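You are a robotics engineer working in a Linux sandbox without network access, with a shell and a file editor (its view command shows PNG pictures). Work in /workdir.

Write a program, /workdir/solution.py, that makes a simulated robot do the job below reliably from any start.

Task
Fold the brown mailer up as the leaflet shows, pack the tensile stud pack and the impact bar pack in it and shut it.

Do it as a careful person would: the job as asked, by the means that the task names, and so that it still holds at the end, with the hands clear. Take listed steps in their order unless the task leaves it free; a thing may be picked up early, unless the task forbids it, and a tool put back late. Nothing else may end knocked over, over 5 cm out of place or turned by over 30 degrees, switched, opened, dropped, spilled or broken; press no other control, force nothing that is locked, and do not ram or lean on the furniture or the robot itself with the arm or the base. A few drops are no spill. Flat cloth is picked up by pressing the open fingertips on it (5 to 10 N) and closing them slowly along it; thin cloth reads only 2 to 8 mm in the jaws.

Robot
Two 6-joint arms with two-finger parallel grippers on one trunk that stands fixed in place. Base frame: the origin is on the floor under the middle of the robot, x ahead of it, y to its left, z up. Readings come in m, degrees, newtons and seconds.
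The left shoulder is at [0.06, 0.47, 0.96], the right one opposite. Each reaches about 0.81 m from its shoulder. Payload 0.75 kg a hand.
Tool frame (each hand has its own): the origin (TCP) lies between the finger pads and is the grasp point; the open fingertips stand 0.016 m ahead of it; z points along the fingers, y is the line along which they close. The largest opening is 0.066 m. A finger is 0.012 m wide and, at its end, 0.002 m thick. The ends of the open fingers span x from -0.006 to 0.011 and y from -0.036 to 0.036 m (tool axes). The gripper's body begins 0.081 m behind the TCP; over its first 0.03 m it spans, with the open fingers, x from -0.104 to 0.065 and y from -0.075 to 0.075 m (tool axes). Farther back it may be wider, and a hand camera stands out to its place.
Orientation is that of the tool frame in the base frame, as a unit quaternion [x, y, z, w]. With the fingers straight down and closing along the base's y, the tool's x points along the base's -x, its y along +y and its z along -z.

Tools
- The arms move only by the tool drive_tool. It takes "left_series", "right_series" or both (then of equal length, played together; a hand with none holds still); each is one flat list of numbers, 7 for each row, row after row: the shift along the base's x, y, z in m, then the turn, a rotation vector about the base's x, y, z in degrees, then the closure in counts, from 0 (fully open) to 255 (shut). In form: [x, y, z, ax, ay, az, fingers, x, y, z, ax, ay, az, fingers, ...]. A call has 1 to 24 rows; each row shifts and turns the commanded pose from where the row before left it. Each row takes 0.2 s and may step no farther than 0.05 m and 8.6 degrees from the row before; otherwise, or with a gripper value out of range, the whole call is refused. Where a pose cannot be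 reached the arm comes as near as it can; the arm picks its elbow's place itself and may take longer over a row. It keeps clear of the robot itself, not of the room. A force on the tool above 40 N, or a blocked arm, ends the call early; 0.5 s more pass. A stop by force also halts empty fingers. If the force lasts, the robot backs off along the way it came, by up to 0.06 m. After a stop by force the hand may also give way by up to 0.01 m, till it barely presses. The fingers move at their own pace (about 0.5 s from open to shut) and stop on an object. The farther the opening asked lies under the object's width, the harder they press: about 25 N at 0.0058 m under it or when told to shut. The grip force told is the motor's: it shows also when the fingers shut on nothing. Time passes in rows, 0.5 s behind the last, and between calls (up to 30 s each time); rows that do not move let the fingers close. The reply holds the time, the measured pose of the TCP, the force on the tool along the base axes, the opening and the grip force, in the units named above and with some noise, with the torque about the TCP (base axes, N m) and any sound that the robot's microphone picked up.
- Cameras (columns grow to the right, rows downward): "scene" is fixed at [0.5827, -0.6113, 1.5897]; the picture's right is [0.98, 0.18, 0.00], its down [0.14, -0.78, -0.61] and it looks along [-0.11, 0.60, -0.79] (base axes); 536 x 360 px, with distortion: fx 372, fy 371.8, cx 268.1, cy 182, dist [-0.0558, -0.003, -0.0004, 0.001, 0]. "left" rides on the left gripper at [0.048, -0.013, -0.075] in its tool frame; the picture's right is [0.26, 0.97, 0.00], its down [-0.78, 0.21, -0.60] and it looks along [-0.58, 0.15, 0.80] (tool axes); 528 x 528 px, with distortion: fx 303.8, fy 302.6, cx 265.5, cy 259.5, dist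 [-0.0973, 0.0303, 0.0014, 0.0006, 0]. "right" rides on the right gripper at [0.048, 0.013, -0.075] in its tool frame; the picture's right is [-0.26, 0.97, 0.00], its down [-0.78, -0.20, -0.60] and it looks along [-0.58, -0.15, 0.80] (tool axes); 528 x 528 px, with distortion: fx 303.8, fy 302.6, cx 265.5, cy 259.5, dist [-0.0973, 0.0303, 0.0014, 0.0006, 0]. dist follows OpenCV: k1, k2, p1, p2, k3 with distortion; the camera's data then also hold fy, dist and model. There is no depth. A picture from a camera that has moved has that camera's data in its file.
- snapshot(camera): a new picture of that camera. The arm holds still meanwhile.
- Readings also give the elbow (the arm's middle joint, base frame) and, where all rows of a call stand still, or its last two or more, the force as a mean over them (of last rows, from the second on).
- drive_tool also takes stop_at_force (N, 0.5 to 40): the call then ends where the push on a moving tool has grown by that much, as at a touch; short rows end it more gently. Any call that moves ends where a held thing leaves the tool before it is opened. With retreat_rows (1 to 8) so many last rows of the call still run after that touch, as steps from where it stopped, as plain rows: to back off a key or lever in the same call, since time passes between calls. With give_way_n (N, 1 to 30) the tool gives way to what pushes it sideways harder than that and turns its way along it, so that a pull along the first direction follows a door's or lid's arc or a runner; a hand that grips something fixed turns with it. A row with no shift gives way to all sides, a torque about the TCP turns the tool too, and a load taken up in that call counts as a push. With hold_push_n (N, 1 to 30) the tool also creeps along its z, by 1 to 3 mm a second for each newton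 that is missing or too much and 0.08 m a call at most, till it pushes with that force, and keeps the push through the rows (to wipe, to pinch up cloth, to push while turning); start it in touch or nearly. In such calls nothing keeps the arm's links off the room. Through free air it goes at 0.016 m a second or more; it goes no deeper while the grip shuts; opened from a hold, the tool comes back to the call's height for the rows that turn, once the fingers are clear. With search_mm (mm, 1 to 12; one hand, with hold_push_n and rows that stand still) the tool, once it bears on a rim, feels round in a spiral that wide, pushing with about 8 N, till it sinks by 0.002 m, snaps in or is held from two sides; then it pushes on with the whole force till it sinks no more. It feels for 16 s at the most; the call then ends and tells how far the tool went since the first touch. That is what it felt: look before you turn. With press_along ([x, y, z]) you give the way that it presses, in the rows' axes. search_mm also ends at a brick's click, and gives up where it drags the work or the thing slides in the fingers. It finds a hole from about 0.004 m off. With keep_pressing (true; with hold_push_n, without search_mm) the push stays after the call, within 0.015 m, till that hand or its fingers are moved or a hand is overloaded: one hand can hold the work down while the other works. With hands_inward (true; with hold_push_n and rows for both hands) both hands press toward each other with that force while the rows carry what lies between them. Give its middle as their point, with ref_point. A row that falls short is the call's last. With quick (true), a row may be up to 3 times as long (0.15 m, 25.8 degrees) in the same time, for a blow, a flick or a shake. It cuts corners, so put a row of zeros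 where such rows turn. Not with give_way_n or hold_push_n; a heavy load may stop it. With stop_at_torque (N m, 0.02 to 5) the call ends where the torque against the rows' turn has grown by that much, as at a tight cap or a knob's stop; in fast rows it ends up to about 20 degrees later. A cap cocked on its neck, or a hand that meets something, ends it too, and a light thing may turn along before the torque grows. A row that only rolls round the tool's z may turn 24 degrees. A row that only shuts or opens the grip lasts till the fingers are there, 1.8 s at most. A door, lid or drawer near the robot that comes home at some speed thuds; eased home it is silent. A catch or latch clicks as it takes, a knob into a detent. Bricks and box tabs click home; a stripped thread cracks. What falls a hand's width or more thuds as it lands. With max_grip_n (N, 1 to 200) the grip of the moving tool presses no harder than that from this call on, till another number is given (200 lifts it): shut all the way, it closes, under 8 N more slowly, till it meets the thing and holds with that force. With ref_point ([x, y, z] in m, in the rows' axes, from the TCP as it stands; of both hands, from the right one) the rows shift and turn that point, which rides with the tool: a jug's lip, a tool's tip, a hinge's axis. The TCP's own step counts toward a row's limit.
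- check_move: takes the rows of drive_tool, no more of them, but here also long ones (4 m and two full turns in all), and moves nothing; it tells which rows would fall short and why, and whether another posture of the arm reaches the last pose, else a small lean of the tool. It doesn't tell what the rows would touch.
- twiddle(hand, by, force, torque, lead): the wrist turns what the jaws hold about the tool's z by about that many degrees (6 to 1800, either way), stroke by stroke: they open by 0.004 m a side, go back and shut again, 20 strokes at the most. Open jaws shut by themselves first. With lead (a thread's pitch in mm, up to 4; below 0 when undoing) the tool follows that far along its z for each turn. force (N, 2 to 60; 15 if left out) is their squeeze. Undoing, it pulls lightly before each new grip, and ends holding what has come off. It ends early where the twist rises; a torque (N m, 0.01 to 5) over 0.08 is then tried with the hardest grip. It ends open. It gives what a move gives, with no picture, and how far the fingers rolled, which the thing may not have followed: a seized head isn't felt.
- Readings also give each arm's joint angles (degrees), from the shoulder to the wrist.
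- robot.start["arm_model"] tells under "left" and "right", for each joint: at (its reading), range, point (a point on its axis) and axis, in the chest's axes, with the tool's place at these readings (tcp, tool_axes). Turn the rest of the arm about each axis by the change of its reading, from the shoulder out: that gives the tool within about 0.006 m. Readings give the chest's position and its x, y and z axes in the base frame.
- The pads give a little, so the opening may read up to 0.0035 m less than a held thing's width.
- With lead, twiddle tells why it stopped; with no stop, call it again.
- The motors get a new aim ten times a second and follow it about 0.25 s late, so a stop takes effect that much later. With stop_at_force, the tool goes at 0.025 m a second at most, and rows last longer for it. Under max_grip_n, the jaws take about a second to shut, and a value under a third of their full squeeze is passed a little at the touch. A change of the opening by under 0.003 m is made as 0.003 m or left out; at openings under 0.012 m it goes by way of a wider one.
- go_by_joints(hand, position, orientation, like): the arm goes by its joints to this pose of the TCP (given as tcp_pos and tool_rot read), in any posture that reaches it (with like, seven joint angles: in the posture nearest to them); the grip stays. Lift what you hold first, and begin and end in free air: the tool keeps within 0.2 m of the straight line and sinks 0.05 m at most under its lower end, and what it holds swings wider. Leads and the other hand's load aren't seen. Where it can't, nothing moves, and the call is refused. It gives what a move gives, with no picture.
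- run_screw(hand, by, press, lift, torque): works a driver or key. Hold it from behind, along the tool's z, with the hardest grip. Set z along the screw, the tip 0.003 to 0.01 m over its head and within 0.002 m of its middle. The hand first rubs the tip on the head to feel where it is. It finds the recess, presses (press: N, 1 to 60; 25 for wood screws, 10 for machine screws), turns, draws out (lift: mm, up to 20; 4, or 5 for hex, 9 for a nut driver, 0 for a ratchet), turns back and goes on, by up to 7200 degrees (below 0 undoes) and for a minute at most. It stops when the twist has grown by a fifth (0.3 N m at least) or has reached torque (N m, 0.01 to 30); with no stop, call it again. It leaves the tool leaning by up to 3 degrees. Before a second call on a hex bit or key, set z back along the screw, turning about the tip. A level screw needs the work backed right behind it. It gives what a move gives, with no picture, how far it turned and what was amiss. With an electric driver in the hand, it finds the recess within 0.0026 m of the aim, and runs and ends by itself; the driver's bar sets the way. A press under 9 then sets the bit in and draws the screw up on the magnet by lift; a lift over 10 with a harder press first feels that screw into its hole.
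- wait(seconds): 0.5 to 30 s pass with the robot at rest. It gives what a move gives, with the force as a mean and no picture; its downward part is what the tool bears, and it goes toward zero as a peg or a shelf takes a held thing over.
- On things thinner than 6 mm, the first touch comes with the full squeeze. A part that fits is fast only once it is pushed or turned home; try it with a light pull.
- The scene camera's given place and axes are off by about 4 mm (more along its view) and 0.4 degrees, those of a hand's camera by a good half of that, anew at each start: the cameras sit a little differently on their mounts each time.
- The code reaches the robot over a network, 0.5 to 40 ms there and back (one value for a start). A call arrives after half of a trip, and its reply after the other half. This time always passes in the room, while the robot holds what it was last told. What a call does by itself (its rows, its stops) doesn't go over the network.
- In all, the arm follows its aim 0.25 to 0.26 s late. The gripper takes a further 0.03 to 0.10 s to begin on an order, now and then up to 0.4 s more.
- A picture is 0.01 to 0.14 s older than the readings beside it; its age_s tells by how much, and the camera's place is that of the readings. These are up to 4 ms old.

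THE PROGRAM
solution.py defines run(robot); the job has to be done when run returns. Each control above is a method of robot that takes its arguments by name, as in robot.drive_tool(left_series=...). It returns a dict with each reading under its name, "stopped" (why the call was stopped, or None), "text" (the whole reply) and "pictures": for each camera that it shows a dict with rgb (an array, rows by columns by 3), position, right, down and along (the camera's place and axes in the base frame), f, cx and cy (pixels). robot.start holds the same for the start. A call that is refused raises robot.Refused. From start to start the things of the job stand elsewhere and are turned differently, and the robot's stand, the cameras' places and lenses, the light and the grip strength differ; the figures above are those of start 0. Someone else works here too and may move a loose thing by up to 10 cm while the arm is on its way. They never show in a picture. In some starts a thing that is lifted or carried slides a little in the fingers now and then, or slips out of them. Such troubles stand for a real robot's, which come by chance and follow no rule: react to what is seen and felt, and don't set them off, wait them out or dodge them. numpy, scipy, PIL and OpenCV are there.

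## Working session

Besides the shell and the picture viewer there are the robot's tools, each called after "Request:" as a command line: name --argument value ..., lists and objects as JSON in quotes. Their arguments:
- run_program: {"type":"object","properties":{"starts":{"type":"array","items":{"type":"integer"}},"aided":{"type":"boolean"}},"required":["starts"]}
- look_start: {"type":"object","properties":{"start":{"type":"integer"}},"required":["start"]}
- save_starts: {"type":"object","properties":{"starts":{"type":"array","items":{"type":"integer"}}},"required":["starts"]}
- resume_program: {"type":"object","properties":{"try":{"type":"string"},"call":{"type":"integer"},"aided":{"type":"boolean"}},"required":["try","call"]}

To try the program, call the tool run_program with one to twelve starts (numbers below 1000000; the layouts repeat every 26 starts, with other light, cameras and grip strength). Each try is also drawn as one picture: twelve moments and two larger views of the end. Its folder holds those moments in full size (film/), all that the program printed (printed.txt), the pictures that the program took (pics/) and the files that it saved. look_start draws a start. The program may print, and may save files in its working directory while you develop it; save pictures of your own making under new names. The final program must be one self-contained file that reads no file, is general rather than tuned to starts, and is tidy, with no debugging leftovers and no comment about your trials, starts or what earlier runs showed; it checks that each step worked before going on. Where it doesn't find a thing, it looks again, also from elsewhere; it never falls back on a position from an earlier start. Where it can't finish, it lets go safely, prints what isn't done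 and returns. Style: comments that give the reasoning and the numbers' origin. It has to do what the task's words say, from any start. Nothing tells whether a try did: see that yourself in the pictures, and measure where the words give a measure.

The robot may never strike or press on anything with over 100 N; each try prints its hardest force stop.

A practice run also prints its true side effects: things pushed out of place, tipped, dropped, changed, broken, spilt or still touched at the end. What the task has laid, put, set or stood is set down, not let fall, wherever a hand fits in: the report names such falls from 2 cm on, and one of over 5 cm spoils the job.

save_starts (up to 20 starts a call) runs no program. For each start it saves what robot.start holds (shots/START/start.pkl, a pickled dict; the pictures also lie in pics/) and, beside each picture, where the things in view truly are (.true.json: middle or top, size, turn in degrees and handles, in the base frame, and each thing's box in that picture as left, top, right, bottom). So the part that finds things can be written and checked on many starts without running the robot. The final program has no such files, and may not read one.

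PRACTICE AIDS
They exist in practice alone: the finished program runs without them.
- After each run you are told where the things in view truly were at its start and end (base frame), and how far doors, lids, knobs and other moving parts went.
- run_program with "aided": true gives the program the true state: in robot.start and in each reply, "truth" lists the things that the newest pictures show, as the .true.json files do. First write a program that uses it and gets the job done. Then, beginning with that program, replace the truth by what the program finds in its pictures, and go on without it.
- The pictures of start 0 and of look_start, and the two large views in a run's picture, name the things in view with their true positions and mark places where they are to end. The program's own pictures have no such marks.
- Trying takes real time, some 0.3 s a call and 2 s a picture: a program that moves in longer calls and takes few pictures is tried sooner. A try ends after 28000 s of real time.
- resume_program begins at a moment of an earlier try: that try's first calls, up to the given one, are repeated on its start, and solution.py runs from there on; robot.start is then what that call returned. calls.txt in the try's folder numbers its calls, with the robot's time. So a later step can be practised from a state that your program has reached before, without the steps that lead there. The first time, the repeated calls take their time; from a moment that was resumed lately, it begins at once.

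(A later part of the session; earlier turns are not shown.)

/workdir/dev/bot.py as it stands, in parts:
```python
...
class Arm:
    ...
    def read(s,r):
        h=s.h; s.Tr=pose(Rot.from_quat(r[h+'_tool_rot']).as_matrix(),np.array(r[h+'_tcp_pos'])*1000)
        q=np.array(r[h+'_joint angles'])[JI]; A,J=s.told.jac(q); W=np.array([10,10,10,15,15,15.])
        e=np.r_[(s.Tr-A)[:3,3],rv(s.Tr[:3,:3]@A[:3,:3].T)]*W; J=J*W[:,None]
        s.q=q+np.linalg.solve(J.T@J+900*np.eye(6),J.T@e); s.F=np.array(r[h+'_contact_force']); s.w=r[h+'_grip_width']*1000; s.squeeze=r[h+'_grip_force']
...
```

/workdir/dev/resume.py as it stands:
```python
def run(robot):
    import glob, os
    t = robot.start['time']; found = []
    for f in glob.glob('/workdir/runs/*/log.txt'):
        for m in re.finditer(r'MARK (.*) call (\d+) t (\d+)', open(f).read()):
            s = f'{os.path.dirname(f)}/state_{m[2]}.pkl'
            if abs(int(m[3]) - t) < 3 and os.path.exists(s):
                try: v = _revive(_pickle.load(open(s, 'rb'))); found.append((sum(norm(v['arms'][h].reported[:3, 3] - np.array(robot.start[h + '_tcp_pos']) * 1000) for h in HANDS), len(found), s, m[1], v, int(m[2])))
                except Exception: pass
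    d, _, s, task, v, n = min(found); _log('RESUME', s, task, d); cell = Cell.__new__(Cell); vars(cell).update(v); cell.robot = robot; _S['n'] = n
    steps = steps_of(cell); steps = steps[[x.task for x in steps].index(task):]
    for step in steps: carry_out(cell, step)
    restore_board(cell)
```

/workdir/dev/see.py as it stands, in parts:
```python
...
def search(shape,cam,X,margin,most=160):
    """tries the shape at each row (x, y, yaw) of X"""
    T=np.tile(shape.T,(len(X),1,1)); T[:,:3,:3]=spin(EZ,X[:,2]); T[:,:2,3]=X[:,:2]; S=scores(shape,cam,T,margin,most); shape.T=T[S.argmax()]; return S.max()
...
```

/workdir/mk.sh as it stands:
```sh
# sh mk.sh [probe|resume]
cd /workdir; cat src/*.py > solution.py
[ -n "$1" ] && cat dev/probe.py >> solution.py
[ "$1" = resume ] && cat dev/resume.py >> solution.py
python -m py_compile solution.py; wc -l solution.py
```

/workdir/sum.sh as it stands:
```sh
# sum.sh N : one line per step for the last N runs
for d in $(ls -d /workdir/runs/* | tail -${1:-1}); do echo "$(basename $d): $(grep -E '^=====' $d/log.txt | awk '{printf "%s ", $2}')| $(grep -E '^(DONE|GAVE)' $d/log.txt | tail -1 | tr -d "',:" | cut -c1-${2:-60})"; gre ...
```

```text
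truly, at the start (base frame, m): brown mailer middle [0.334, 0.153, 0.741], turned -71.0 degrees; tensile stud pack middle [0.645, -0.115, 0.756], turned -128.0 degrees; brown mailer inside top [0.338, 0.154, 0.743], turned -71.0 degrees; impact bar pack middle [0.569, -0.056, 0.756], turned -128.0 degrees; brown mailer front wall middle [0.248, 0.123, 0.741], turned to 0.0 degrees (shut 90.0, open 0.0); brown mailer back wall middle [0.42, 0.182, 0.741], turned to -0.0 degrees (shut 90.0, open 0.0); brown mailer left outer wall middle [0.292, 0.274, 0.741], turned to 0.0 degrees (shut 90.0, open 0.0); brown mailer right outer wall middle [0.376, 0.032, 0.741], turned to 0.0 degrees (shut 90.0, open 0.0); brown mailer left front ear middle [0.209, 0.239, 0.741], turned to -0.0 degrees (shut 90.0, open 0.0); brown mailer right front ear middle [0.289, 0.008, 0.741], turned to -0.0 degrees (shut 90.0, open 0.0); brown mailer left back ear middle [0.379, 0.298, 0.741], turned to 0.0 degrees (shut 90.0, open 0.0); brown mailer left wall top middle [0.282, 0.305, 0.741], turned to 0.0 degrees (shut 90.0, open 0.0); brown mailer right back ear middle [0.459, 0.066, 0.741], turned to 0.0 degrees (shut 90.0, open 0.0); brown mailer right wall top middle [0.386, 0.001, 0.741], turned to 0.0 degrees (shut 90.0, open 0.0); brown mailer left inner wall middle [0.271, 0.335, 0.741], turned to 0.0 degrees (shut 90.0, open 0.0); brown mailer lid middle [0.505, 0.211, 0.741], turned to -0.0 degrees (shut 90.0, open 0.0)
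truly, at the end (base frame, m): brown mailer left wall top middle [0.366, 0.169, 0.801], turned to 80.8 degrees (shut 90.0, open 0.0); brown mailer left outer wall middle [0.365, 0.172, 0.771], turned to 89.6 degrees (shut 90.0, open 0.0); brown mailer left lid wing middle [0.367, 0.161, 0.776], turned to 89.0 degrees (shut 90.0, open 0.0); brown mailer left inner wall middle [0.366, 0.165, 0.773], turned to 98.4 degrees (shut 90.0, open 0.0); brown mailer lid middle [0.378, 0.074, 0.798], turned to 91.0 degrees (shut 90.0, open 0.0); brown mailer front wall middle [0.316, 0.066, 0.771], turned to 89.2 degrees (shut 90.0, open 0.0); brown mailer tuck flap middle [0.319, 0.067, 0.77], turned to 88.5 degrees (shut 90.0, open 0.0); brown mailer back wall middle [0.438, 0.082, 0.771], turned to 91.2 degrees (shut 90.0, open 0.0); brown mailer right wall top middle [0.39, -0.02, 0.801], turned to 80.2 degrees (shut 90.0, open 0.0); brown mailer right outer wall middle [0.39, -0.024, 0.771], turned to 89.6 degrees (shut 90.0, open 0.0); brown mailer right inner wall middle [0.389, -0.017, 0.773], turned to 99.1 degrees (shut 90.0, open 0.0); mailer leaflet middle [0.666, 0.475, 0.873], turned -61.0 degrees; dispatch board middle [0.608, -0.085, 0.744], turned -128.0 degrees
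truly, parts that move: brown mailer front wall turns from 90 (shut) to 0 (open) degrees: 0 at the start, -0.1 to 144.5 on the way, 89.2 at the end; brown mailer back wall turns from 90 (shut) to 0 (open) degrees: -0 at the start, -0 to 146.4 on the way, 91.2 at the end; brown mailer left outer wall turns from 90 (shut) to 0 (open) degrees: 0 at the start, 0 to 90.5 on the way, 89.6 at the end; brown mailer right outer wall turns from 90 (shut) to 0 (open) degrees: 0 at the start, 0 to 90.4 on the way, 89.6 at the end; brown mailer left front ear turns from 90 (shut) to 0 (open) degrees: -0 at the start, -22.1 to 156.6 on the way, 89.5 at the end; brown mailer right front ear turns from 90 (shut) to 0 (open) degrees: -0 at the start, -22.1 to 145.8 on the way, 89.5 at the end; brown mailer left back ear turns from 90 (shut) to 0 (open) degrees: 0 at the start, -27.9 to 154.1 on the way, 89.6 at the end; brown mailer left wall top turns from 90 (shut) to 0 (open) degrees: 0 at the start, 0 to 98.2 on the way, 80.8 at the end
The mailer is folded, packed and shut.
```

```bash
cd /workdir && sh mk.sh; for s in 408 538; do echo "#### $s"; grep "  look\|=====\|FAILED\|SKIPPED\|  !!" runs/122_start$s/log.txt | awk '/raise the back/{p=1} p{print}' | sed 's/\[.action.*//' | cut -c1-135 | head -48; done
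```

```text
3592 solution.py
#### 408
===== raise the back wall call 245 t 426
  look 279 box [237.4  95.9 -57. ] front=10 back=5
  look 296 box [236.9  96.3 -56.9] front=10 back=5
  look 313 box [237.1  95.9 -56.8] front=10 back=33
  look 341 box [234.6  91.6 -55.5] front=10 back=94 lid=-30 lbe=6
  look 360 box [245.6 101.9 -59.7] front=20 back=90 lid=102 lbe=22
  look 390 box [278.2 110.5 -81.1] front=21 back=90 lid=103 lbe=22
  look 412 box [295.  133.  -71.7] front=21 back=89 lid=102 lbe=22 low=3
  look 436 box [278.2 180.2 -70.8] front=14 back=100 lid=97 lbe=18
  look 457 box [312.3 146.9 -80.1] front=13 back=105 lid=91 lbe=66
===== raise the front wall call 457 t 848
FAILED 457 there is no room at the front wall 
  look 467 box [312.7 147.2 -80.4] front=12 back=19 lid=-21
  look 493 box [334.2 210.5 -70.6] front=14 back=19 lid=-21
===== raise the front wall call 493 t 928
  look 523 box [333.6 212.6 -70.7] front=86 back=18 lid=-22 lfe=-11 rfe=-10
  look 548 box [337.2 187.8 -80.3] front=84 back=20 lid=-21 lfe=-11 rfe=-10
  look 572 box [290.3 203.4 -84.8] front=84 back=19 lid=-20 lfe=-10 rfe=-10
  look 595 box [280.7 204.6 -91. ] front=85 back=19 lid=-20 lfe=-10 rfe=-10
  look 615 box [277.5 195.  -96.4] front=85 back=19 lid=-19 lfe=-10 rfe=-10
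===== fold the right ears in call 615 t 1222
FAILED 615 there is no room for the right hand 
  look 625 box [277.4 195.1 -96.4] front=85 back=19 lid=-20 lfe=-11 rfe=-10
  look 650 box [277.2 194.9 -87.8] front=85 back=19 lid=-19 lfe=-10 rfe=-10
  look 673 box [302.3 167.2 -74.6] front=84 back=19 lid=-19 lfe=-9 rfe=-10
  look 694 box [296.4 157.2 -74.4] front=84 back=19 lid=-20 lfe=-9 rfe=-10
===== fold the right ears in call 694 t 1372
  look 723 box [300.  159.1 -72.6] front=84 back=19 lid=-21 lfe=-9 rfe=-11 rbe=87
  look 742 box [298.8 158.6 -72.5] front=76 back=20 lid=-20 lfe=-10 rfe=87 rbe=90
  look 762 box [295.9 154.8 -73.9] front=76 back=20 lid=-21 lfe=-9 rfe=87 rbe=92
===== fold the left ears in call 762 t 1551
FAILED 762 there is no room for the left hand 
  look 772 box [295.9 154.6 -73.9] front=76 back=20 lid=-21 lfe=-9 rfe=88 rbe=93
===== fold the left ears in call 772 t 1568
FAILED 772 there is no room for the left hand 
  look 782 box [296.  154.3 -73.9] front=76 back=20 lid=-21 lfe=-9 rfe=88 rbe=93
===== fold the left ears in call 782 t 1607
FAILED 782 there is no room for the left hand 
  look 792 box [296.3 154.2 -73.9] front=76 back=20 lid=-21 lfe=-9 rfe=88 rbe=93
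===== fold the left ears in call 792 t 1628
FAILED 792 there is no room for the left hand 
  look 802 box [296.2 154.5 -73.9] front=76 back=20 lid=-21 lfe=-9 rfe=88 rbe=93
  look 826 box [271.2 172.5 -82.1] front=77 back=19 lid=-21 lfe=-6 rfe=88 rbe=93
  look 851 box [269.7 174.2 -91.6] front=76 back=20 lid=-21 lfe=-7 rfe=87 rbe=91
===== fold the left ears in call 851 t 1746
FAILED 851 there is no room for the left hand 
  look 861 box [269.4 174.9 -91.6] front=76 back=19 lid=-20 lfe=-7 rfe=87 rbe=91
#### 538
===== raise the back wall call 478 t 835
  look 512 box [234.4  95.6 -53.6] front=9 back=6 rfe=-3
  look 529 box [233.7  96.4 -53.6] front=9 back=34 rfe=-3
  look 556 box [230.4  92.6 -51.1] front=11 back=70 lid=-10 lbe=-6 rfe=-3
  look 576 box [290.1 183.5 -61.9] front=11 back=68 lid=-12 lbe=-4 rfe=-4
  look 592 box [309.1 195.4 -64.9] front=11 back=68 lid=-13 lw=-4 rfe=-3
  look 608 box [317.5 204.4 -66.7] front=11 back=67 lid=-13 lw=-3 rfe=-4
  look 631 box [332.9 215.1 -69.4] front=14 back=65 lid=-12 lw=-5 rfe=-4
===== raise the front wall call 631 t 1154
  look 668 box [334.7 216.5 -68.6] front=83 back=66 lid=-14 lfe=-3 rfe=-4
  look 686 box [322.5 166.9 -81.8] front=83 back=65 lid=-14 lfe=-5 lw=-4 rfe=-3
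  look 708 box [341.4 118.5 -93.1] front=82 back=64 lid=-13 lfe=-5 rfe=-3
  look 725 box [341.9  66.7 -94. ] front=81 back=65 lid=-14 lfe=-4 rfe=-4
===== fold the right ears in call 725 t 1368
  look 746 box [343.1  67.4 -94.1] front=81 back=56 lid=-13 lfe=-4 rfe=-4 rbe=88
  look 763 box [351.5  73.2 -87.7] front=84 back=55 lid=-13 lfe=-5 rbe=89
===== fold the right ears in call 763 t 1476
  look 787 box [352.   72.6 -87.6] front=74 back=55 lid=-12 lfe=-4 rfe=93 rbe=89
===== fold the left ears in call 787 t 1534
  look 815 box [350.3  72.9 -87.8] front=76 back=54 lid=-12 lfe=-4 lbe=90 rfe=92 rbe=90 row=-4
  look 835 box [351.7  72.  -87.6] front=73 back=54 lid=-12 lfe=90 lbe=91 rfe=92 rbe=90 rwt=3
===== roll the right wall in call 835 t 1667
  look 860 box [353.3  72.2 -87.8] front=73 back=54 lid=-12 lfe=90 lbe=91 rfe=92 rbe=89 riw=20
  look 871 box [353.6  72.6 -87.9] front=72 back=54 lid=-11 lfe=91 lbe=91 rfe=91 rbe=89 row=42 riw=19
  look 879 box [352.9  72.3 -87.8] front=73 back=54 lid=-11 lfe=92 lbe=91 rfe=91 rbe=89 row=42 riw=19
  look 883 box [352.3  72.4 -87.6] front=79 back=80 lid=-14 lfe=92 lbe=91 rfe=91 rbe=89 row=41 riw=19
  look 887 box [353.4  72.9 -88.3] front=81 back=86 lid=-14 lfe=93 lbe=91 rfe=90 rbe=89 row=41 riw=19
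  look 891 box [353.5  73.  -88.2] front=81 back=89 lid=-14 lfe=94 lbe=92 rfe=89 rbe=89 row=41 riw=19
  look 925 box [354.1  83.  -83.2] front=84 back=66 lid=-12 lfe=93 lbe=91 rfe=89 rbe=89 row=51 rwt=55 riw=56
FAILED 925 the side wall has sprung open 
  look 935 box [354.7  82.4 -83.1] front=85 back=67 lid=-13 lfe=92 lbe=90 rfe=90 rbe=89 row=51 rwt=55 riw=55
===== roll the right wall in call 935 t 1818
  look 944 box [356.7  83.4 -83.1] front=85 back=67 lid=-13 lfe=92 lbe=90 rfe=89 rbe=89 row=51 rwt=55 riw=55
  look 948 box [356.   83.5 -83. ] front=83 back=84 lid=-14 tuck=3 lfe=93 lbe=91 rfe=89 rbe=89 row=50 rwt=56 riw=55
  look 952 box [355.6  83.7 -83. ] front=86 back=87 lid=-14 tuck=4 lfe=94 lbe=91 rfe=89 rbe=89 row=50 rwt=56 riw=55
  look 984 box [359.6  97.8 -79.3] front=85 back=67 lid=-14 tuck=4 lfe=93 lbe=91 rfe=89 rbe=89 row=50 rwt=56 riw=54
FAILED 984 the side wall has sprung open 
  look 994 box [360.   98.8 -79.5] front=84 back=67 lid=-14 tuck=5 lfe=93 lbe=92 rfe=91 rbe=88 row=50 rwt=60 riw=51
  look 1016 box [344.4  62.9 -93.2] front=84 back=65 lid=-13 tuck=5 lfe=92 lbe=92 rfe=90 rbe=89 row=51 rwt=60 riw=51
===== roll the right wall in call 1016 t 1935
  look 1026 box [346.1  62.8 -93.3] front=85 back=66 lid=-14 tuck=4 lfe=92 lbe=92 rfe=90 rbe=89 row=51 rwt=59 riw=51
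  look 1030 box [345.5  63.4 -93.3] front=82 back=84 lid=-15 tuck=4 lfe=93 lbe=92 rfe=90 rbe=88 row=50 rwt=59 riw=52
  look 1034 box [346.1  64.1 -93.3] front=87 back=87 lid=-14 lfe=93 lbe=92 rfe=90 rbe=88 row=50 rwt=59 riw=52
  look 1067 box [357.9  76.1 -88.4] front=84 back=68 lid=-14 lfe=93 lbe=90 rfe=90 rbe=88 row=51 rwt=55 riw=54
FAILED 1067 the side wall has sprung open 
  look 1077 box [356.9  77.6 -88.5] front=85 back=67 lid=-13 tuck=4 lfe=92 lbe=90 rfe=91 rbe=88 row=50 rwt=53 riw=57
  look 1097 box [344.9  30.1 -93.4] front=85 back=65 lid=-14 tuck=3 lfe=92 lbe=89 rfe=91 rbe=89 row=51 rwt=53 riw=57
===== roll the right wall in call 1097 t 2049
```

```bash
cd /workdir && sed -n '/^def back_way/,/^def front_edge/p' src/f_folding.py | head -120; sed -n '/^def overfold/,/^def /p' src/f_folding.py
```

```text
def back_way(back, lid):
    """Shut fingers raise the cover from behind, slide down it onto the back wall, and fold that over."""
    def at(point, lean, back_now, lid_now, out=EY, **options):
        return jaws(point, out, lean, 0, -2, angles=dict(back=back_now, lid=lid_now), touch=COVER, **options)

    def on_wing(angle, bend, offset=ZERO, **options):
        point, out = raised_wing_edge(angle, lid + bend)
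        slope = angle + lid + bend
        lean = np.interp(slope, (30, 60, 95), (24, 26, 35))
        return at(point - arc(ZERO, 17, max(110 - lean, slope), out) + offset, lean, angle, lid + bend, out, **options)

    def on_wall(angle, lean, lid_now, force):
        return at(arc(BACK_HINGE, 49, angle, EY, SKIN), lean, angle, lid_now, force=force)

    way = [on_wing(back, 0, EY * 10 + EZ * 70), on_wing(back, 0, EY * 10)]
    top = max(78 - lid, back + 4)
    for share in (.25, .5, .75, 1):
        angle = back + (top - back) * share
        way.append(on_wing(angle, 9 * share, force=arc(ZERO, 1.5 * share, angle + lid + 100, EY)))
    for angle, lean, height in (((top + 88) / 2, 43, 60), (88, 45, 41)):
        bent = min(lid + 6, 102 - angle)
        point = outer_face(dict(back=angle, lid=bent), 'lid', BACK_HINGE[0] - 30, LID_Y + height)[0]
        way.append(at(point, lean, angle, bent, force=-EY * 2.5))
    way += [on_wall(angle, lean, bent, arc(ZERO, force, angle + 90, EY))
            for angle, lean, bent, force in ((92, 45, 0, 4.5), (105, 45, 0, 5), (120, 44, -5, 6.5), (132, 42, -22, 9))]
    way += [on_wall(angle, 42, 104 - angle, folding_force(angle, force + 3, EY, .5)) for angle, force in OVERFOLD]
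    retreat = ((0, -25, 45), 42), ((0, 5, 52), 45), ((-20, 30, 110), 40), ((-60, 30, 190), 30)
    return way + [jaws(BACK_HINGE + offset, EY, lean, 0, -2, ignore=COVER) for offset, lean in retreat]


BODY_EDGES = np.float32([box[:3] + box[3:] * u for box in BODY_BOXES for u in grid(*[(-1, 1.1, .5)] * 3)
                         if (abs(u) == 1).sum() > 1])


def lid_stop_cost(waypoint):
    """The lid swings against the holding gripper as the back wall goes over. That should stop it at about 104 degrees,
    far from its crease and by the lid itself rather than a wing: so it ends leaning back, out of the later work."""
    crease = arc(EY * BASE_Y, WALL_HEIGHT, OVERFOLD[-1][0], EY)
    points = BODY_EDGES @ np.float32(np.swapaxes(waypoint.R, 1, 2)) + np.float32(waypoint.T[:, None, :3, 3] - crease)
    x, y, z = np.moveaxis(points, -1, 0)
    radius, angle = np.hypot(y, z), np.degrees(np.arctan2(z, y))
    any_panel = np.where((abs(x) < np.where(radius < 120, 145, 92)) & (radius < 185), angle, 150).min(1)
    on_lid = np.where((abs(x) < 80) & (radius < 165), angle, 150)
    first = np.arange(len(on_lid)), on_lid.argmin(1)
    return (((on_lid[first] - 104) / 5) ** 2 + (outside(radius[first], 100) / 10) ** 2
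            + (outside(on_lid[first] - any_panel, 0, 3) / 2) ** 2)


def raise_back(cell):
    hand = Hand(cell, 'left')
    prying = hand.plan(wing_edge().way(), rigid=True, avoid=())
    later = hand.plan(heave_way(6, 0), avoid=()) + hand.plan(back_way(38, 0), avoid=())[:-4]
    spots = [(x - 20, y, x / 30 + (y + 40) / 25) for x in (0, 30, 60) for y in (-48, -32, -16)]
    hold_down(hand.other, spots, hand.room_for(prying + later), 20, 54, lid_stop_cost)
    pushes = iter((4, 4.7, 5.4, 6.2))

    def pry_wing():
        # A short, firm pry loosens the back crease; the long one has to be light, or the lid's crease buckles.
        pry(hand, prying, wing_edge(top=20))
        pry(hand, prying, wing_edge(next(pushes)))
        cell.angles.update(back=5, lid=-1)
        look(cell, dict(back=(0, 12, 1), lid=(-4, 20, 1)), [hand.name])

    repeat_until(lambda: raised_wing_edge(cell.angles['back'], cell.angles['lid'])[0][2] > 6, pry_wing, 4,
                 'the lid stays flat')
    repeat_until(lambda: cell.angles['back'] > 18, lambda: heave(hand), 2, 'the back wall stays flat')
    route = hand.plan(back_way(cell.angles['back'], cell.angles['lid']))
    hand.arrive(route[:2])
    for stations, speed in ((route[2:6], 60), (route[6:8], 70), (route[8:10], 70), (route[10:11], 30)):
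        hand.follow(stations, speed)
    overfold(hand, route[10:-4], 'back', BACK_HINGE, EY, 49, 146, 5)
    cell.angles.update(back=83, lid=-12)
    hand.follow(route[-4:-2], 60)
    hand.follow(route[-2:], 100, free=True)
    hand.other.leave()
    look(cell, {'back': (0, 100), 'lid': (-40, 70), LEFT.back_ear: (-20, 4), RIGHT.back_ear: (-20, 4)})


# ----------------------------------------------------------------------------------------------------------------------
# Leaflet, step 2: the front wall. It is short and stiff, so it is loosened first, while the blank is easy to slide.
# ----------------------------------------------------------------------------------------------------------------------

FRONT_HEIGHT = FRONT_END - BASE_Y
FRONT_PRY_XS = (75, 40, -40, -75)


def front_edge(x, top=51, push=10):
def overfold(hand, stations, name, hinge, out, radius, goal, force):
    """Pushes a wall over in steps, each aimed from where the fingertip has got to, and lets the crease set."""
    def angle():
        d = hand.point - hinge
        return np.degrees(np.arctan2(d[2], d @ out)) - .7

    def push(at, newtons):
        return folding_force(at, newtons, out, np.interp(at, (108, 135), (0, .45)))

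    most = 21  # with the joints' friction on top, more would come near the robot's stop at 40 N
    for _ in range(20):
        before = angle()
        if before > goal - 2.5:
            break
        aim = min(before + (10 if before < 125 else 6), goal)
        station = min(stations, key=lambda s: abs(s.angles[name] - aim))
        hand.arm.point = station.tip
        hand.move(Goal(hand.pose_at(arc(hinge, radius, aim + .7, out), station.R), push(aim, force), station.opening),
                  speed=25, hold=1)
        if force >= most and angle() < before + 1:
            break
        force = min(most, force + np.clip((aim - angle()) * .5, .5, 4))
    hand.to(hand.point, push(angle(), force * .85))
    hand.cell.wait(25)


# ----------------------------------------------------------------------------------------------------------------------
# Leaflet, step 2: the back wall. It carries the lid, so it is raised by the far edge of the lid's left wing.
# ----------------------------------------------------------------------------------------------------------------------

def wing_edge(push=6.2, top=39):
```

```bash
cd /workdir; ls -la solution.py; cp solution.py /tmp/cur.py; sh mk.sh; cmp solution.py /tmp/cur.py && echo same; wc -l solution.py; cat src/j_job.py
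```

```text
-rw-r--r-- 1 agent agent 179054 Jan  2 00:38 solution.py
3592 solution.py
same
3592 solution.py
# ----------------------------------------------------------------------------------------------------------------------
# The job
# ----------------------------------------------------------------------------------------------------------------------

# A step names what it does, how to see that it is done, the stage that the mailer is positioned for first, and the
# creases that may have changed if it goes wrong. A step that only eases later ones isn't needed.
Step = namedtuple('Step', 'task action done stage creases needed', defaults=(None, (), True))


def steps_of(cell):
    def beyond(angle, *names):
        return min(cell.angles[name] for name in names) > angle

    def walls_held():  # ears that are folded in keep their walls up
        return any(beyond(40, ear) for ear in EARS)

    steps = [Step('make room', make_room, partial(room_made, cell), needed=False)]
    steps += [Step(f'bring the {pack.name} within reach', partial(fetch, pack=pack), partial(getattr, pack, 'handy'),
                   needed=False) for pack in sorted(cell.packs, key=lambda pack: norm(pack.centre - SHOULDER['right']))]
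    steps += [Step('loosen the front wall', loosen_front, partial(beyond, 7, 'front'), 'loosen', ('front',)),
              Step('raise the back wall', raise_back, lambda: beyond(70, 'back') or walls_held(), 'back',
                   ('back', 'lid')),
              Step('raise the front wall', raise_front, lambda: beyond(72, 'front') or walls_held(), 'front',
                   ('front',))]
    steps += [Step(f'fold the {side.hand} ears in', partial(fold_ears, side=side),
                   lambda side=side: not open_ears(cell, side), 'sides', side.ears) for side in (RIGHT, LEFT)]
    steps += [Step(f'roll the {side.hand} wall in', partial(latch_side, side=side),
                   lambda side=side: side.hand in cell.latched, 'sides', side.walls) for side in (RIGHT, LEFT)]
    steps += [Step(f'pack the {pack.name}', partial(fetch, pack=pack), partial(getattr, pack, 'packed'), 'close')
              for pack in cell.packs]
    return steps + [
        Step('fold the wings in', fold_wings, lambda: beyond(25, 'lid') and beyond(70, *WINGS), 'close',
             ('lid',) + WINGS),
        Step('lower the lid', lower_lid, partial(beyond, 42, 'lid'), None, ('lid',), needed=False),
        Step('tuck the flap in', tuck_in, partial(beyond, 80, 'tuck'), None, ('lid', 'tuck')),
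        Step('shut the lid', press_lid_home, lambda: cell.lid_pressed and beyond(177 - cell.angles['back'], 'lid'),
             None, ('lid',))]


def let_go(cell):
    """Takes the push off both hands, opens what they pinch, and draws them back; upward if nothing else works."""
    def free(hand, way):
        arm = hand.arm
        arm.q_goal, arm.push = arm.q, ZERO
        attempt(cell.drive, {hand.name: [arm.row()]})
        if arm.pinching:
            hand.release(min(OPEN, arm.opening + 12))
        hand.leave(way)

    cell.holder, stuck = None, [Hand(cell, name) for name in HANDS]
    for way in (None, None, EZ * 60):
        stuck = [hand for hand in stuck if not attempt(free, hand, way)]


def recover(cell, creases):
    """After a setback, finds out what has become of the mailer and of the creases that were being worked on."""
    let_go(cell)
    options = dict(ranges={name: (cell.angles[name] - 40, cell.angles[name] + 40, 3) for name in creases})
    for side in SIDES:
        if creases == side.walls and cell.angles[side.outer] > 80:
            options = dict(either=(side.rolled, side.sprung))
    need(any(attempt(look, cell, slack=18, **options) for _ in range(3)), 'the hands cannot get clear to look')


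def carry_out(cell, step):
    cell.ease, cell.wariness, trouble, shunned = 1., 0, 'the card does not stay', []
    for tried in range(5 if step.needed else 2):
        if step.done():
            return
        creases = ()
        try:
            if step.stage:
                position(cell, step.stage, shunned)
            creases = step.creases
            step.action(cell)
        except (Setback, cell.robot.Refused) as setback:
            trouble = setback
            recover(cell, creases)
            if tried:  # with the mailer elsewhere the arms take other postures
                shunned.append((cell.box, 10))
    need(step.done() or not step.needed, trouble)


def take_stock(cell):
    survey(cell)
    cell.packs = the_packs()
    for pack in cell.packs:
        pack.pose = cell.board
        see_pack(cell, pack)
    cell.board_home = cell.board
    look(cell)


def run(robot):
    cell, steps = Cell(robot), None
    try:
        take_stock(cell)
        steps = steps_of(cell)
        while steps:
            carry_out(cell, steps[0])
            steps.pop(0)
        if not attempt(restore_board, cell):
            let_go(cell)
    except Exception as error:  # whatever has gone wrong, the hands mustn't be left on the work
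        undone = 'the whole job' if steps is None else '; '.join(step.task for step in steps if step.needed)
        print(f'Stopped: {error}. Not done: {undone or "putting the board back"}.')
        with suppress(robot.Refused):
            let_go(cell)
    else:
        print('The mailer is folded, packed and shut.')
```

```bash
cd /workdir; grep -n "^def \|^class " src/f_folding.py; sed -n '/^def overfold/,/^def /p;/^def raise_back/,/^def /p' src/f_folding.py; ls -d runs/122_* | head -20
```

```text
6:def hold_way(spots, lean=45, force=20, **options):
15:def touch_down(hand, point, force):
22:def hold_along(hand, route, force):
30:def hold_down(hand, spots, room, force, lean=45, cost=None):
39:def lowest_corner(R, y):
44:def jaws(point, out, lean, opening, face=.5, low=True, **options):
60:def pinch_way(cell, name, grasps, states, away, back=(65, 35), opening=36, touch=()):
78:class Edge:
99:def pry(hand, route, edge):
137:def folding_force(angle, force, out, down):
145:def overfold(hand, stations, name, hinge, out, radius, goal, force):
175:def wing_edge(push=6.2, top=39):
179:def raised_wing_edge(back, lid):
186:def heave_way(back, lid):
206:def heave(hand):
226:def back_way(back, lid):
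260:def lid_stop_cost(waypoint):
274:def raise_back(cell):
312:def front_edge(x, top=51, push=10):
316:def front_way(x, start):
345:def plan_at_front(cell, ways, planner, offsets, ys, extra=()):
359:def plan_front_pry(cell):
369:def plan_front_sweep(cell):
376:def loosen_front(cell):
393:def raise_front(cell):
415:def ear_way(cell, side, name):
434:def open_ears(cell, side):
438:def fold_ears(cell, side):
463:class DoubleWall:
527:def brace_way(side, states):
544:def brace(cell, side):
570:def clicked(cell):
574:def roll_side(cell, side):
615:def squeeze_side(cell, side, braced=False):
637:def press_tabs(cell, side):
654:def latch_side(cell, side):
def overfold(hand, stations, name, hinge, out, radius, goal, force):
    """Pushes a wall over in steps, each aimed from where the fingertip has got to, and lets the crease set."""
    def angle():
        d = hand.point - hinge
        return np.degrees(np.arctan2(d[2], d @ out)) - .7

    def push(at, newtons):
        return folding_force(at, newtons, out, np.interp(at, (108, 135), (0, .45)))

    most = 21  # with the joints' friction on top, more would come near the robot's stop at 40 N
    for _ in range(20):
        before = angle()
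        if before > goal - 2.5:
            break
        aim = min(before + (10 if before < 125 else 6), goal)
        station = min(stations, key=lambda s: abs(s.angles[name] - aim))
        hand.arm.point = station.tip
        hand.move(Goal(hand.pose_at(arc(hinge, radius, aim + .7, out), station.R), push(aim, force), station.opening),
                  speed=25, hold=1)
        if force >= most and angle() < before + 1:
            break
        force = min(most, force + np.clip((aim - angle()) * .5, .5, 4))
    hand.to(hand.point, push(angle(), force * .85))
    hand.cell.wait(25)


# ----------------------------------------------------------------------------------------------------------------------
# Leaflet, step 2: the back wall. It carries the lid, so it is raised by the far edge of the lid's left wing.
# ----------------------------------------------------------------------------------------------------------------------

def wing_edge(push=6.2, top=39):
def raise_back(cell):
    hand = Hand(cell, 'left')
    prying = hand.plan(wing_edge().way(), rigid=True, avoid=())
    later = hand.plan(heave_way(6, 0), avoid=()) + hand.plan(back_way(38, 0), avoid=())[:-4]
    spots = [(x - 20, y, x / 30 + (y + 40) / 25) for x in (0, 30, 60) for y in (-48, -32, -16)]
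    hold_down(hand.other, spots, hand.room_for(prying + later), 20, 54, lid_stop_cost)
    pushes = iter((4, 4.7, 5.4, 6.2))

    def pry_wing():
        # A short, firm pry loosens the back crease; the long one has to be light, or the lid's crease buckles.
        pry(hand, prying, wing_edge(top=20))
        pry(hand, prying, wing_edge(next(pushes)))
        cell.angles.update(back=5, lid=-1)
        look(cell, dict(back=(0, 12, 1), lid=(-4, 20, 1)), [hand.name])

    repeat_until(lambda: raised_wing_edge(cell.angles['back'], cell.angles['lid'])[0][2] > 6, pry_wing, 4,
                 'the lid stays flat')
    repeat_until(lambda: cell.angles['back'] > 18, lambda: heave(hand), 2, 'the back wall stays flat')
    route = hand.plan(back_way(cell.angles['back'], cell.angles['lid']))
    hand.arrive(route[:2])
    for stations, speed in ((route[2:6], 60), (route[6:8], 70), (route[8:10], 70), (route[10:11], 30)):
        hand.follow(stations, speed)
    overfold(hand, route[10:-4], 'back', BACK_HINGE, EY, 49, 146, 5)
    cell.angles.update(back=83, lid=-12)
    hand.follow(route[-4:-2], 60)
    hand.follow(route[-2:], 100, free=True)
    hand.other.leave()
    look(cell, {'back': (0, 100), 'lid': (-40, 70), LEFT.back_ear: (-20, 4), RIGHT.back_ear: (-20, 4)})


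# ----------------------------------------------------------------------------------------------------------------------
# Leaflet, step 2: the front wall. It is short and stiff, so it is loosened first, while the blank is easy to slide.
# ----------------------------------------------------------------------------------------------------------------------

FRONT_HEIGHT = FRONT_END - BASE_Y
FRONT_PRY_XS = (75, 40, -40, -75)


def front_edge(x, top=51, push=10):
runs/122_start263
runs/122_start265
runs/122_start267
runs/122_start276
runs/122_start277
runs/122_start336
runs/122_start408
runs/122_start434
runs/122_start460
runs/122_start486
runs/122_start512
runs/122_start538
```

```bash
cd /workdir; d=$(ls -d runs/122_*408* 2>/dev/null | head -1); echo $d; ls $d | head -30; grep -n "step\|STEP\|back=\|Setback\|setback" $d/log.txt | cut -c1-200 | head -90
```

```text
runs/122_start408
calls.txt
film
film.png
log.txt
pics
printed.txt
solution.py
state_100.pkl
state_132.pkl
state_160.pkl
state_219.pkl
state_341.pkl
state_523.pkl
state_742.pkl
state_82.pkl
234:  look 279 box [237.4  95.9 -57. ] front=10 back=5
251:  look 296 box [236.9  96.3 -56.9] front=10 back=5
268:  look 313 box [237.1  95.9 -56.8] front=10 back=33
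300:  look 341 box [234.6  91.6 -55.5] front=10 back=94 lid=-30 lbe=6
326:  look 360 box [245.6 101.9 -59.7] front=20 back=90 lid=102 lbe=22
360:  look 390 box [278.2 110.5 -81.1] front=21 back=90 lid=103 lbe=22
387:  look 412 box [295.  133.  -71.7] front=21 back=89 lid=102 lbe=22 low=3
416:  look 436 box [278.2 180.2 -70.8] front=14 back=100 lid=97 lbe=18
442:  look 457 box [312.3 146.9 -80.1] front=13 back=105 lid=91 lbe=66
459:  look 467 box [312.7 147.2 -80.4] front=12 back=19 lid=-21
483:  look 493 box [334.2 210.5 -70.6] front=14 back=19 lid=-21
511:  look 523 box [333.6 212.6 -70.7] front=86 back=18 lid=-22 lfe=-11 rfe=-10
536:  look 548 box [337.2 187.8 -80.3] front=84 back=20 lid=-21 lfe=-11 rfe=-10
558:  look 572 box [290.3 203.4 -84.8] front=84 back=19 lid=-20 lfe=-10 rfe=-10
579:  look 595 box [280.7 204.6 -91. ] front=85 back=19 lid=-20 lfe=-10 rfe=-10
597:  look 615 box [277.5 195.  -96.4] front=85 back=19 lid=-19 lfe=-10 rfe=-10
608:  look 625 box [277.4 195.1 -96.4] front=85 back=19 lid=-20 lfe=-11 rfe=-10
631:  look 650 box [277.2 194.9 -87.8] front=85 back=19 lid=-19 lfe=-10 rfe=-10
652:  look 673 box [302.3 167.2 -74.6] front=84 back=19 lid=-19 lfe=-9 rfe=-10
671:  look 694 box [296.4 157.2 -74.4] front=84 back=19 lid=-20 lfe=-9 rfe=-10
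704:  look 723 box [300.  159.1 -72.6] front=84 back=19 lid=-21 lfe=-9 rfe=-11 rbe=87
721:  look 742 box [298.8 158.6 -72.5] front=76 back=20 lid=-20 lfe=-10 rfe=87 rbe=90
741:  look 762 box [295.9 154.8 -73.9] front=76 back=20 lid=-21 lfe=-9 rfe=87 rbe=92
752:  look 772 box [295.9 154.6 -73.9] front=76 back=20 lid=-21 lfe=-9 rfe=88 rbe=93
763:  look 782 box [296.  154.3 -73.9] front=76 back=20 lid=-21 lfe=-9 rfe=88 rbe=93
774:  look 792 box [296.3 154.2 -73.9] front=76 back=20 lid=-21 lfe=-9 rfe=88 rbe=93
785:  look 802 box [296.2 154.5 -73.9] front=76 back=20 lid=-21 lfe=-9 rfe=88 rbe=93
807:  look 826 box [271.2 172.5 -82.1] front=77 back=19 lid=-21 lfe=-6 rfe=88 rbe=93
830:  look 851 box [269.7 174.2 -91.6] front=76 back=20 lid=-21 lfe=-7 rfe=87 rbe=91
841:  look 861 box [269.4 174.9 -91.6] front=76 back=19 lid=-20 lfe=-7 rfe=87 rbe=91
```

```bash
cd /workdir; for d in runs/11[3567]_* runs/12[12]_*; do [ -f $d/log.txt ] || continue; python3 - "$d" <<'E'
import sys,re
d=sys.argv[1]
L=open(d+'/log.txt').read().splitlines()
out=[]
for l in L:
    if 'look' in l and 'box' in l:
        m=re.search(r' back=(-?\d+)',l); f=re.search(r'front=(-?\d+)',l)
        ear=re.search(r'(rfe|rbe)=(\d+)',l)
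        if m and int(m.group(1))>45 or out:
            out.append(m.group(1) if m else '0')
        if re.search(r'(rfe|rbe)=([5-9]\d)',l) and out: break
print(d[5:], ' '.join(out))
E
done; d=runs/122_start538; grep -v "^  look\|^   " $d/log.txt | cut -c1-150 | head -60
```

```text
113_start178 82 82 81 80 68
113_start179 83 83 82 80 69
113_start180 81 82 82 80 79 68
113_start181 82 82 81 79 69
113_start182 83 84 84 82 75
113_start183 81 81 80 80 79 67
113_start184 83 82 82 79 68
113_start185 84 82 82 81 80 69
113_start186 84 83 83 81 70
113_start187 82 82 81 80 79 67
113_start188 82 81 81 79 68
113_start189 81 81 80 79 78 68
115_start190 79 79 79 78 67
115_start191 82 82 82 81 70
115_start192 81 80 79 78 66
115_start193 82 83 82 82 81 81 80 79 70
115_start194 82 81 81 80 69
115_start195 81 80 80 81 80 79 68
115_start196 83 82 82 81 80 70
115_start197 83 82 81 80 79 69
115_start198 81 81 81 79 69
115_start199 83 83 83 82 80 79 70
115_start200 75 74 75 75 74 74 74 74
115_start201 82 83 81 80 70
116_start202 79 80 80 78 77 68
116_start203 84 83 81 71
116_start204 83 82 82 81 69
116_start205 81 82 81 80 69
116_start206 83 83 81 80 77 69
116_start207 82 82 80 79 68
116_start211 82 83 82 81 79 67
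116_start212 82 83 81 79 68
116_start213 81 82 81 80 79 79 69
116_start224 81 81 80 79 78 70
116_start226 79 80 80 80 79 77 76 76 76 68
116_start252 
117_start208 81 82 79 68
117_start209 81 81 81 79 67
117_start210 83 81 81 80 80 70
117_start214 82 82 81 79 67
117_start215 81 82 80 80 79 79 68
117_start216 81 82 81 81 69
117_start217 81 82 82 80 70
117_start218 82 81 82 81 69
117_start219 82 83 83 79 71
117_start232 82 83 81 80 69
117_start278 76 76 76 76 74 49 66 66 65 65 62
117_start304 83 82 83 81 81 80 73
121_start330 79 80 79 77 59 71 71 72 71 71 65
121_start356 78 79 78 72 72 72 72 64
122_start263 82 82 81 80 69
122_start265 81 81 82 80 79 70
122_start267 80 80 80 78 77 67
122_start276 81 81 81 80 71
122_start277 82 82 82 82 80 69
122_start336 82 82 82 80 69
122_start408 94 90 90 89 100 105 19 19 18 20 19 19 19 19 19 19 19 19
122_start434 81 81 81 80 79 73
122_start460 78 78 79 76 77 76 75 67
122_start486 80 80 79 79 69
122_start512 80 81 80 78 79 77 76 68
122_start538 70 68 68 67 65 66 65 64 65 56
3 survey:1693<take_stock:3567 l [326.2 298.8 262.7] e[ 0.7 -1.2  0.1] F[ 0.2  0.  -1.6] w66 r [ 326.8 -300.2  264.5] e[ 1.3 -0.2  1.9] F[ 2.5  2.2 -6.
5 travel:1048<gather_views:1648<survey:1700 l [-28.  149.8 184. ] e[-0.5 -0.3  0.3] F[0.3 0.5 0.6] w66
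8 travel:1048<gather_views:1648<survey:1700 l [ 74.9 170.4 131.2] e[-0.7 -0.7  0.4] F[0.1 0.2 0.2] w66
11 travel:1048<gather_views:1648<survey:1700 l [114.1 -56.4 140.8] e[-0.1 -0.7 -0.7] F[ 2.2 -0.6  0.6] w66
14 travel:1048<gather_views:1648<survey:1700 l [ 16.4 -61.9 195.1] e[ 0.5 -0.9  0.7] F[ 0.1  0.4 -2.1] w66
17 travel:1048<gather_views:1648<survey:1700 l [-146.8  145.   142.8] e[ 0.3 -3.4 -0.2] F[-9.  14.6  8.5] w66
18 travel:1048<gather_views:1648<survey:1700 l [-146.4  148.9  145. ] e[0.6 0.5 1.9] F[ 0.1  0.  -2.2] w66
21 travel:1048<gather_views:1648<survey:1700 l [-136.8  111.1  133.6] e[-118.   105.6  -84.3] F[-365.9 -362.4 -801.4] w66
22 travel:1048<gather_views:1648<survey:1700 l [-20.9   7.9 216.2] e[-2.1  2.4 -1.6] F[-0.1 -3.1  9.7] w66
23 travel:1048<gather_views:1648<survey:1700 l [-19.3   5.9 217.8] e[-0.5  0.4 -0.1] F[-0.5 -0.2  1.2] w66
26 travel:1048<gather_views:1648<survey:1700 l [ 92.3 -65.8 152.1] e[-0.1  0.3 -2.6] F[-1.7  0.5  1.6] w66
29 travel:1048<gather_views:1648<survey:1700 l [ 88.2 183.3 108.4] e[1.5 2.2 0.1] F[-1.4 -1.   0.3] w66
32 travel:1048<gather_views:1648<survey:1700 l [-56.2 162.9 172. ] e[-1.4 -1.7  0.4] F[ 2.   1.4 -1.7] w66
35 travel:1048<gather_views:1652<survey:1700 l [-17.5 156.  219.9] e[-30.6  16.3 -42.7] F[-43.  -39.1 -32.3] w66
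36 travel:1048<gather_views:1652<survey:1700 l [ 13.8 140.  258.8] e[ 0.7  0.3 -3.8] F[-2.1 -0.6  5.8] w66
37 travel:1048<gather_views:1648<survey:1700 r [197.2  -8.7 135.6] e[-2.  -0.7  1.3] F[ 1.4 -1.9  2.4] w66
40 travel:1048<gather_views:1648<survey:1700 r [167.8 -93.  116.1] e[-0.6  0.8 -0.6] F[ 1.2 -1.7  2. ] w66
43 travel:1048<gather_views:1648<survey:1700 r [186.5 -70.3 113.7] e[ 0.1 -6.5 -8.1] F[-14.3  30.2 -30.2] w66
44 travel:1048<gather_views:1648<survey:1700 r [187.7 -65.  119.4] e[ 1.3 -1.2 -2.3] F[-1.1  2.   2.2] w66
47 travel:1048<gather_views:1648<survey:1700 r [211.8  29.3 121.1] e[-1.1 -0.7  0.1] F[ 0.1  0.  -1.1] w66
50 travel:1048<gather_views:1648<survey:1700 r [ 22.1 -44.4 139.7] e[ 2.1  0.1 -0.9] F[-0.3 -0.8  5.9] w66
51 travel:1048<gather_views:1648<survey:1700 r [ 18.9 -45.1 141.5] e[-1.1 -0.6  0.9] F[ 0.1  0.3 -0.2] w66
54 travel:1048<gather_views:1648<survey:1700 r [  96.6 -119.1  146.1] e[-0.3  0.3  0.2] F[-0.4  0.6  0.8] w66
57 travel:1048<gather_views:1648<survey:1700 r [  77.1 -105.9  148.1] e[ 30.  -23.2 -39.3] F[ -72.4  110.3 -171.6] w66
58 travel:1048<gather_views:1648<survey:1700 r [ 47.8 -81.7 185.5] e[ 0.8  1.  -1.8] F[ 2.4 -3.9  2.5] w66
61 travel:1048<gather_views:1648<survey:1700 r [217.5  31.7 114. ] e[-0.3 -0.1  0.7] F[-0.1  0.9  0.7] w66
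64 travel:1048<gather_views:1648<survey:1700 r [199.2 -53.9 110.4] e[-0.5  0.7  0.2] F[-1.8  4.3 -1.8] w66
67 travel:1048<gather_views:1652<survey:1700 r [ 296.9 -171.3  221.2] e[-157.2   95.8  -41.4] F[  74.  -169.2   19.7] w66
68 travel:1048<gather_views:1652<survey:1700 r [ 452.  -267.3  261.9] e[-2.  -0.2 -0.7] F[ 0.5 -0.7  1.4] w66
70 travel:1048<view_pack:2723<see_pack:2747 r [380.7  27.1 109.5] e[-0.4  0.7  0.1] F[ 0.1  0.2 -0.6] w66
73 travel:1048<view_pack:2723<see_pack:2747 r [414.9  39.3 107.1] e[-0.7 -1.6 -1.1] F[ 0.1  0.2 -0.1] w66
  see ten [562. -65. 758.] 53 in box [384.  63.  15.] mat [394. -15.  16.] board [524. -36.  53.] None
76 travel:1048<view_pack:2723<see_pack:2747 r [333.8  39.8 116.3] e[-0.6 -0.2  1.4] F[ 0.  -0.2 -1.6] w66
  see imp [486.  -7. 758.] 53 in box [289.  50.  15.] mat [299. -26.  16.] board [524. -36.  53.] None
79 travel:1048<go_to_lookout:1471<look:1514 l [-22.2 144.7 274.9] e[-1.1 -0.3 -0.4] F[ 2.3  0.4 -1.4] w66
80 travel:1048<go_to_lookout:1471<look:1514 r [187.9 -69.3 203.3] e[-0.9  1.  -0.7] F[ 1.4 -3.9  1.8] w66
MARK make room call 84 t 167
===== make room call 84 t 167
85 travel:1048<park:1052<push_board:3265 l [-39.8 154.1 263.7] e[ 0.8 -0.5  2.3] F[-1.2  0.  -1.7] w66
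86 travel:1048<arrive:1065<push_along:2953 r [230.6  40.3  55.3] e[ 2.1 -0.9 -0.3] F[-0.7  3.  -1.3] w0
87 arrive:1067<push_along:2953<push_board:3269 r [225.1  40.6  18.1] e[-0.4 -0.2  1.5] F[ 0.4 -2.6  0.9] w0
88 settle:1059<arrive:1068<push_along:2953 r [225.8  39.9  15. ] e[ 0.3 -0.9 -1.6] F[ 0.2 -1.4  1.8] w0
89 settle:1059<arrive:1068<push_along:2953 r [225.7  41.6  16.6] e[ 0.2  0.8 -0. ] F[-0.1  0.1 -0.2] w0
90 push_along:2955<push_board:3269<push:3278 r [227.7  40.7   0.5] e[-1.8 -0.6 -0.1] F[ 1.6  1.7 -3.8] w0
91 push_along:2955<push_board:3269<push:3278 r [255.4  44.6   0.5] e[-8.8 -1.2 -0.1] F[ 3.1  0.4 -2.5] w0
92 push_along:2955<push_board:3269<push:3278 r [263.3  46.1  54.6] e[ 0.1  0.4 -1. ] F[ 0.  -1.4  0.6] w0
93 travel:1048<view_pack:2723<see_pack:2747 r [409.5  54.1 114.8] e[ 0.6  0.6 -0. ] F[ 0.6  4.4 -2.3] w66
  see ten [585. -82. 758.] 54 in box [412.  66.  15.] mat [423. -12.  16.] board [547. -53.  54.] None
96 travel:1048<view_pack:2723<see_pack:2747 r [332.4  41.6 116.2] e[-1.   0.8  1.4] F[ 0.2 -1.4  1.1] w66
  see imp [508. -25. 758.] 54 in box [317.  52.  15.] mat [327. -24.  16.] board [547. -53.  54.] None
99 travel:1048<go_to_lookout:1471<look:1514 l [-21.3 144.2 275.6] e[-0.4 -0.8  0.2] F[0.2 0.5 0.5] w66
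100 travel:1048<go_to_lookout:1471<look:1514 r [189.5 -70.5 204.2] e[0.9 0.2 0.3] F[-0.5  0.9  0.2] w66
DONE make room
MARK bring the impact bar pack within reach call 104 t 196
===== bring the impact bar pack within reach call 104 t 196
105 travel:1048<park:1052<fetch:3221 l [-38.6 155.3 263.1] e[1.8 0.8 1.7] F[-0.3 -0.3 -3.3] w66
106 travel:1048<view_pack:2723<see_pack:2747 r [336.6  23.2 108.8] e[-1.1 -1.6 -1.8] F[ 0.2 -1.6  1.8] w66
  see imp [507. -24. 757.] 54 in box [317.  51.  15.] mat [327. -24.  16.] board [546. -54.  54.] None
109 travel:1048<view_pack:2723<see_pack:2747 r [414.   31.2 111.5] e[-0.7  1.   1.4] F[ 0.1 -0.4  0.1] w66
112 travel:1048<view_pack:2723<see_pack:2747 r [460.1  33.3  97.9] e[ 0.3 -0.6 -0.5] F[-0.3 -0.3 -1. ] w66
```

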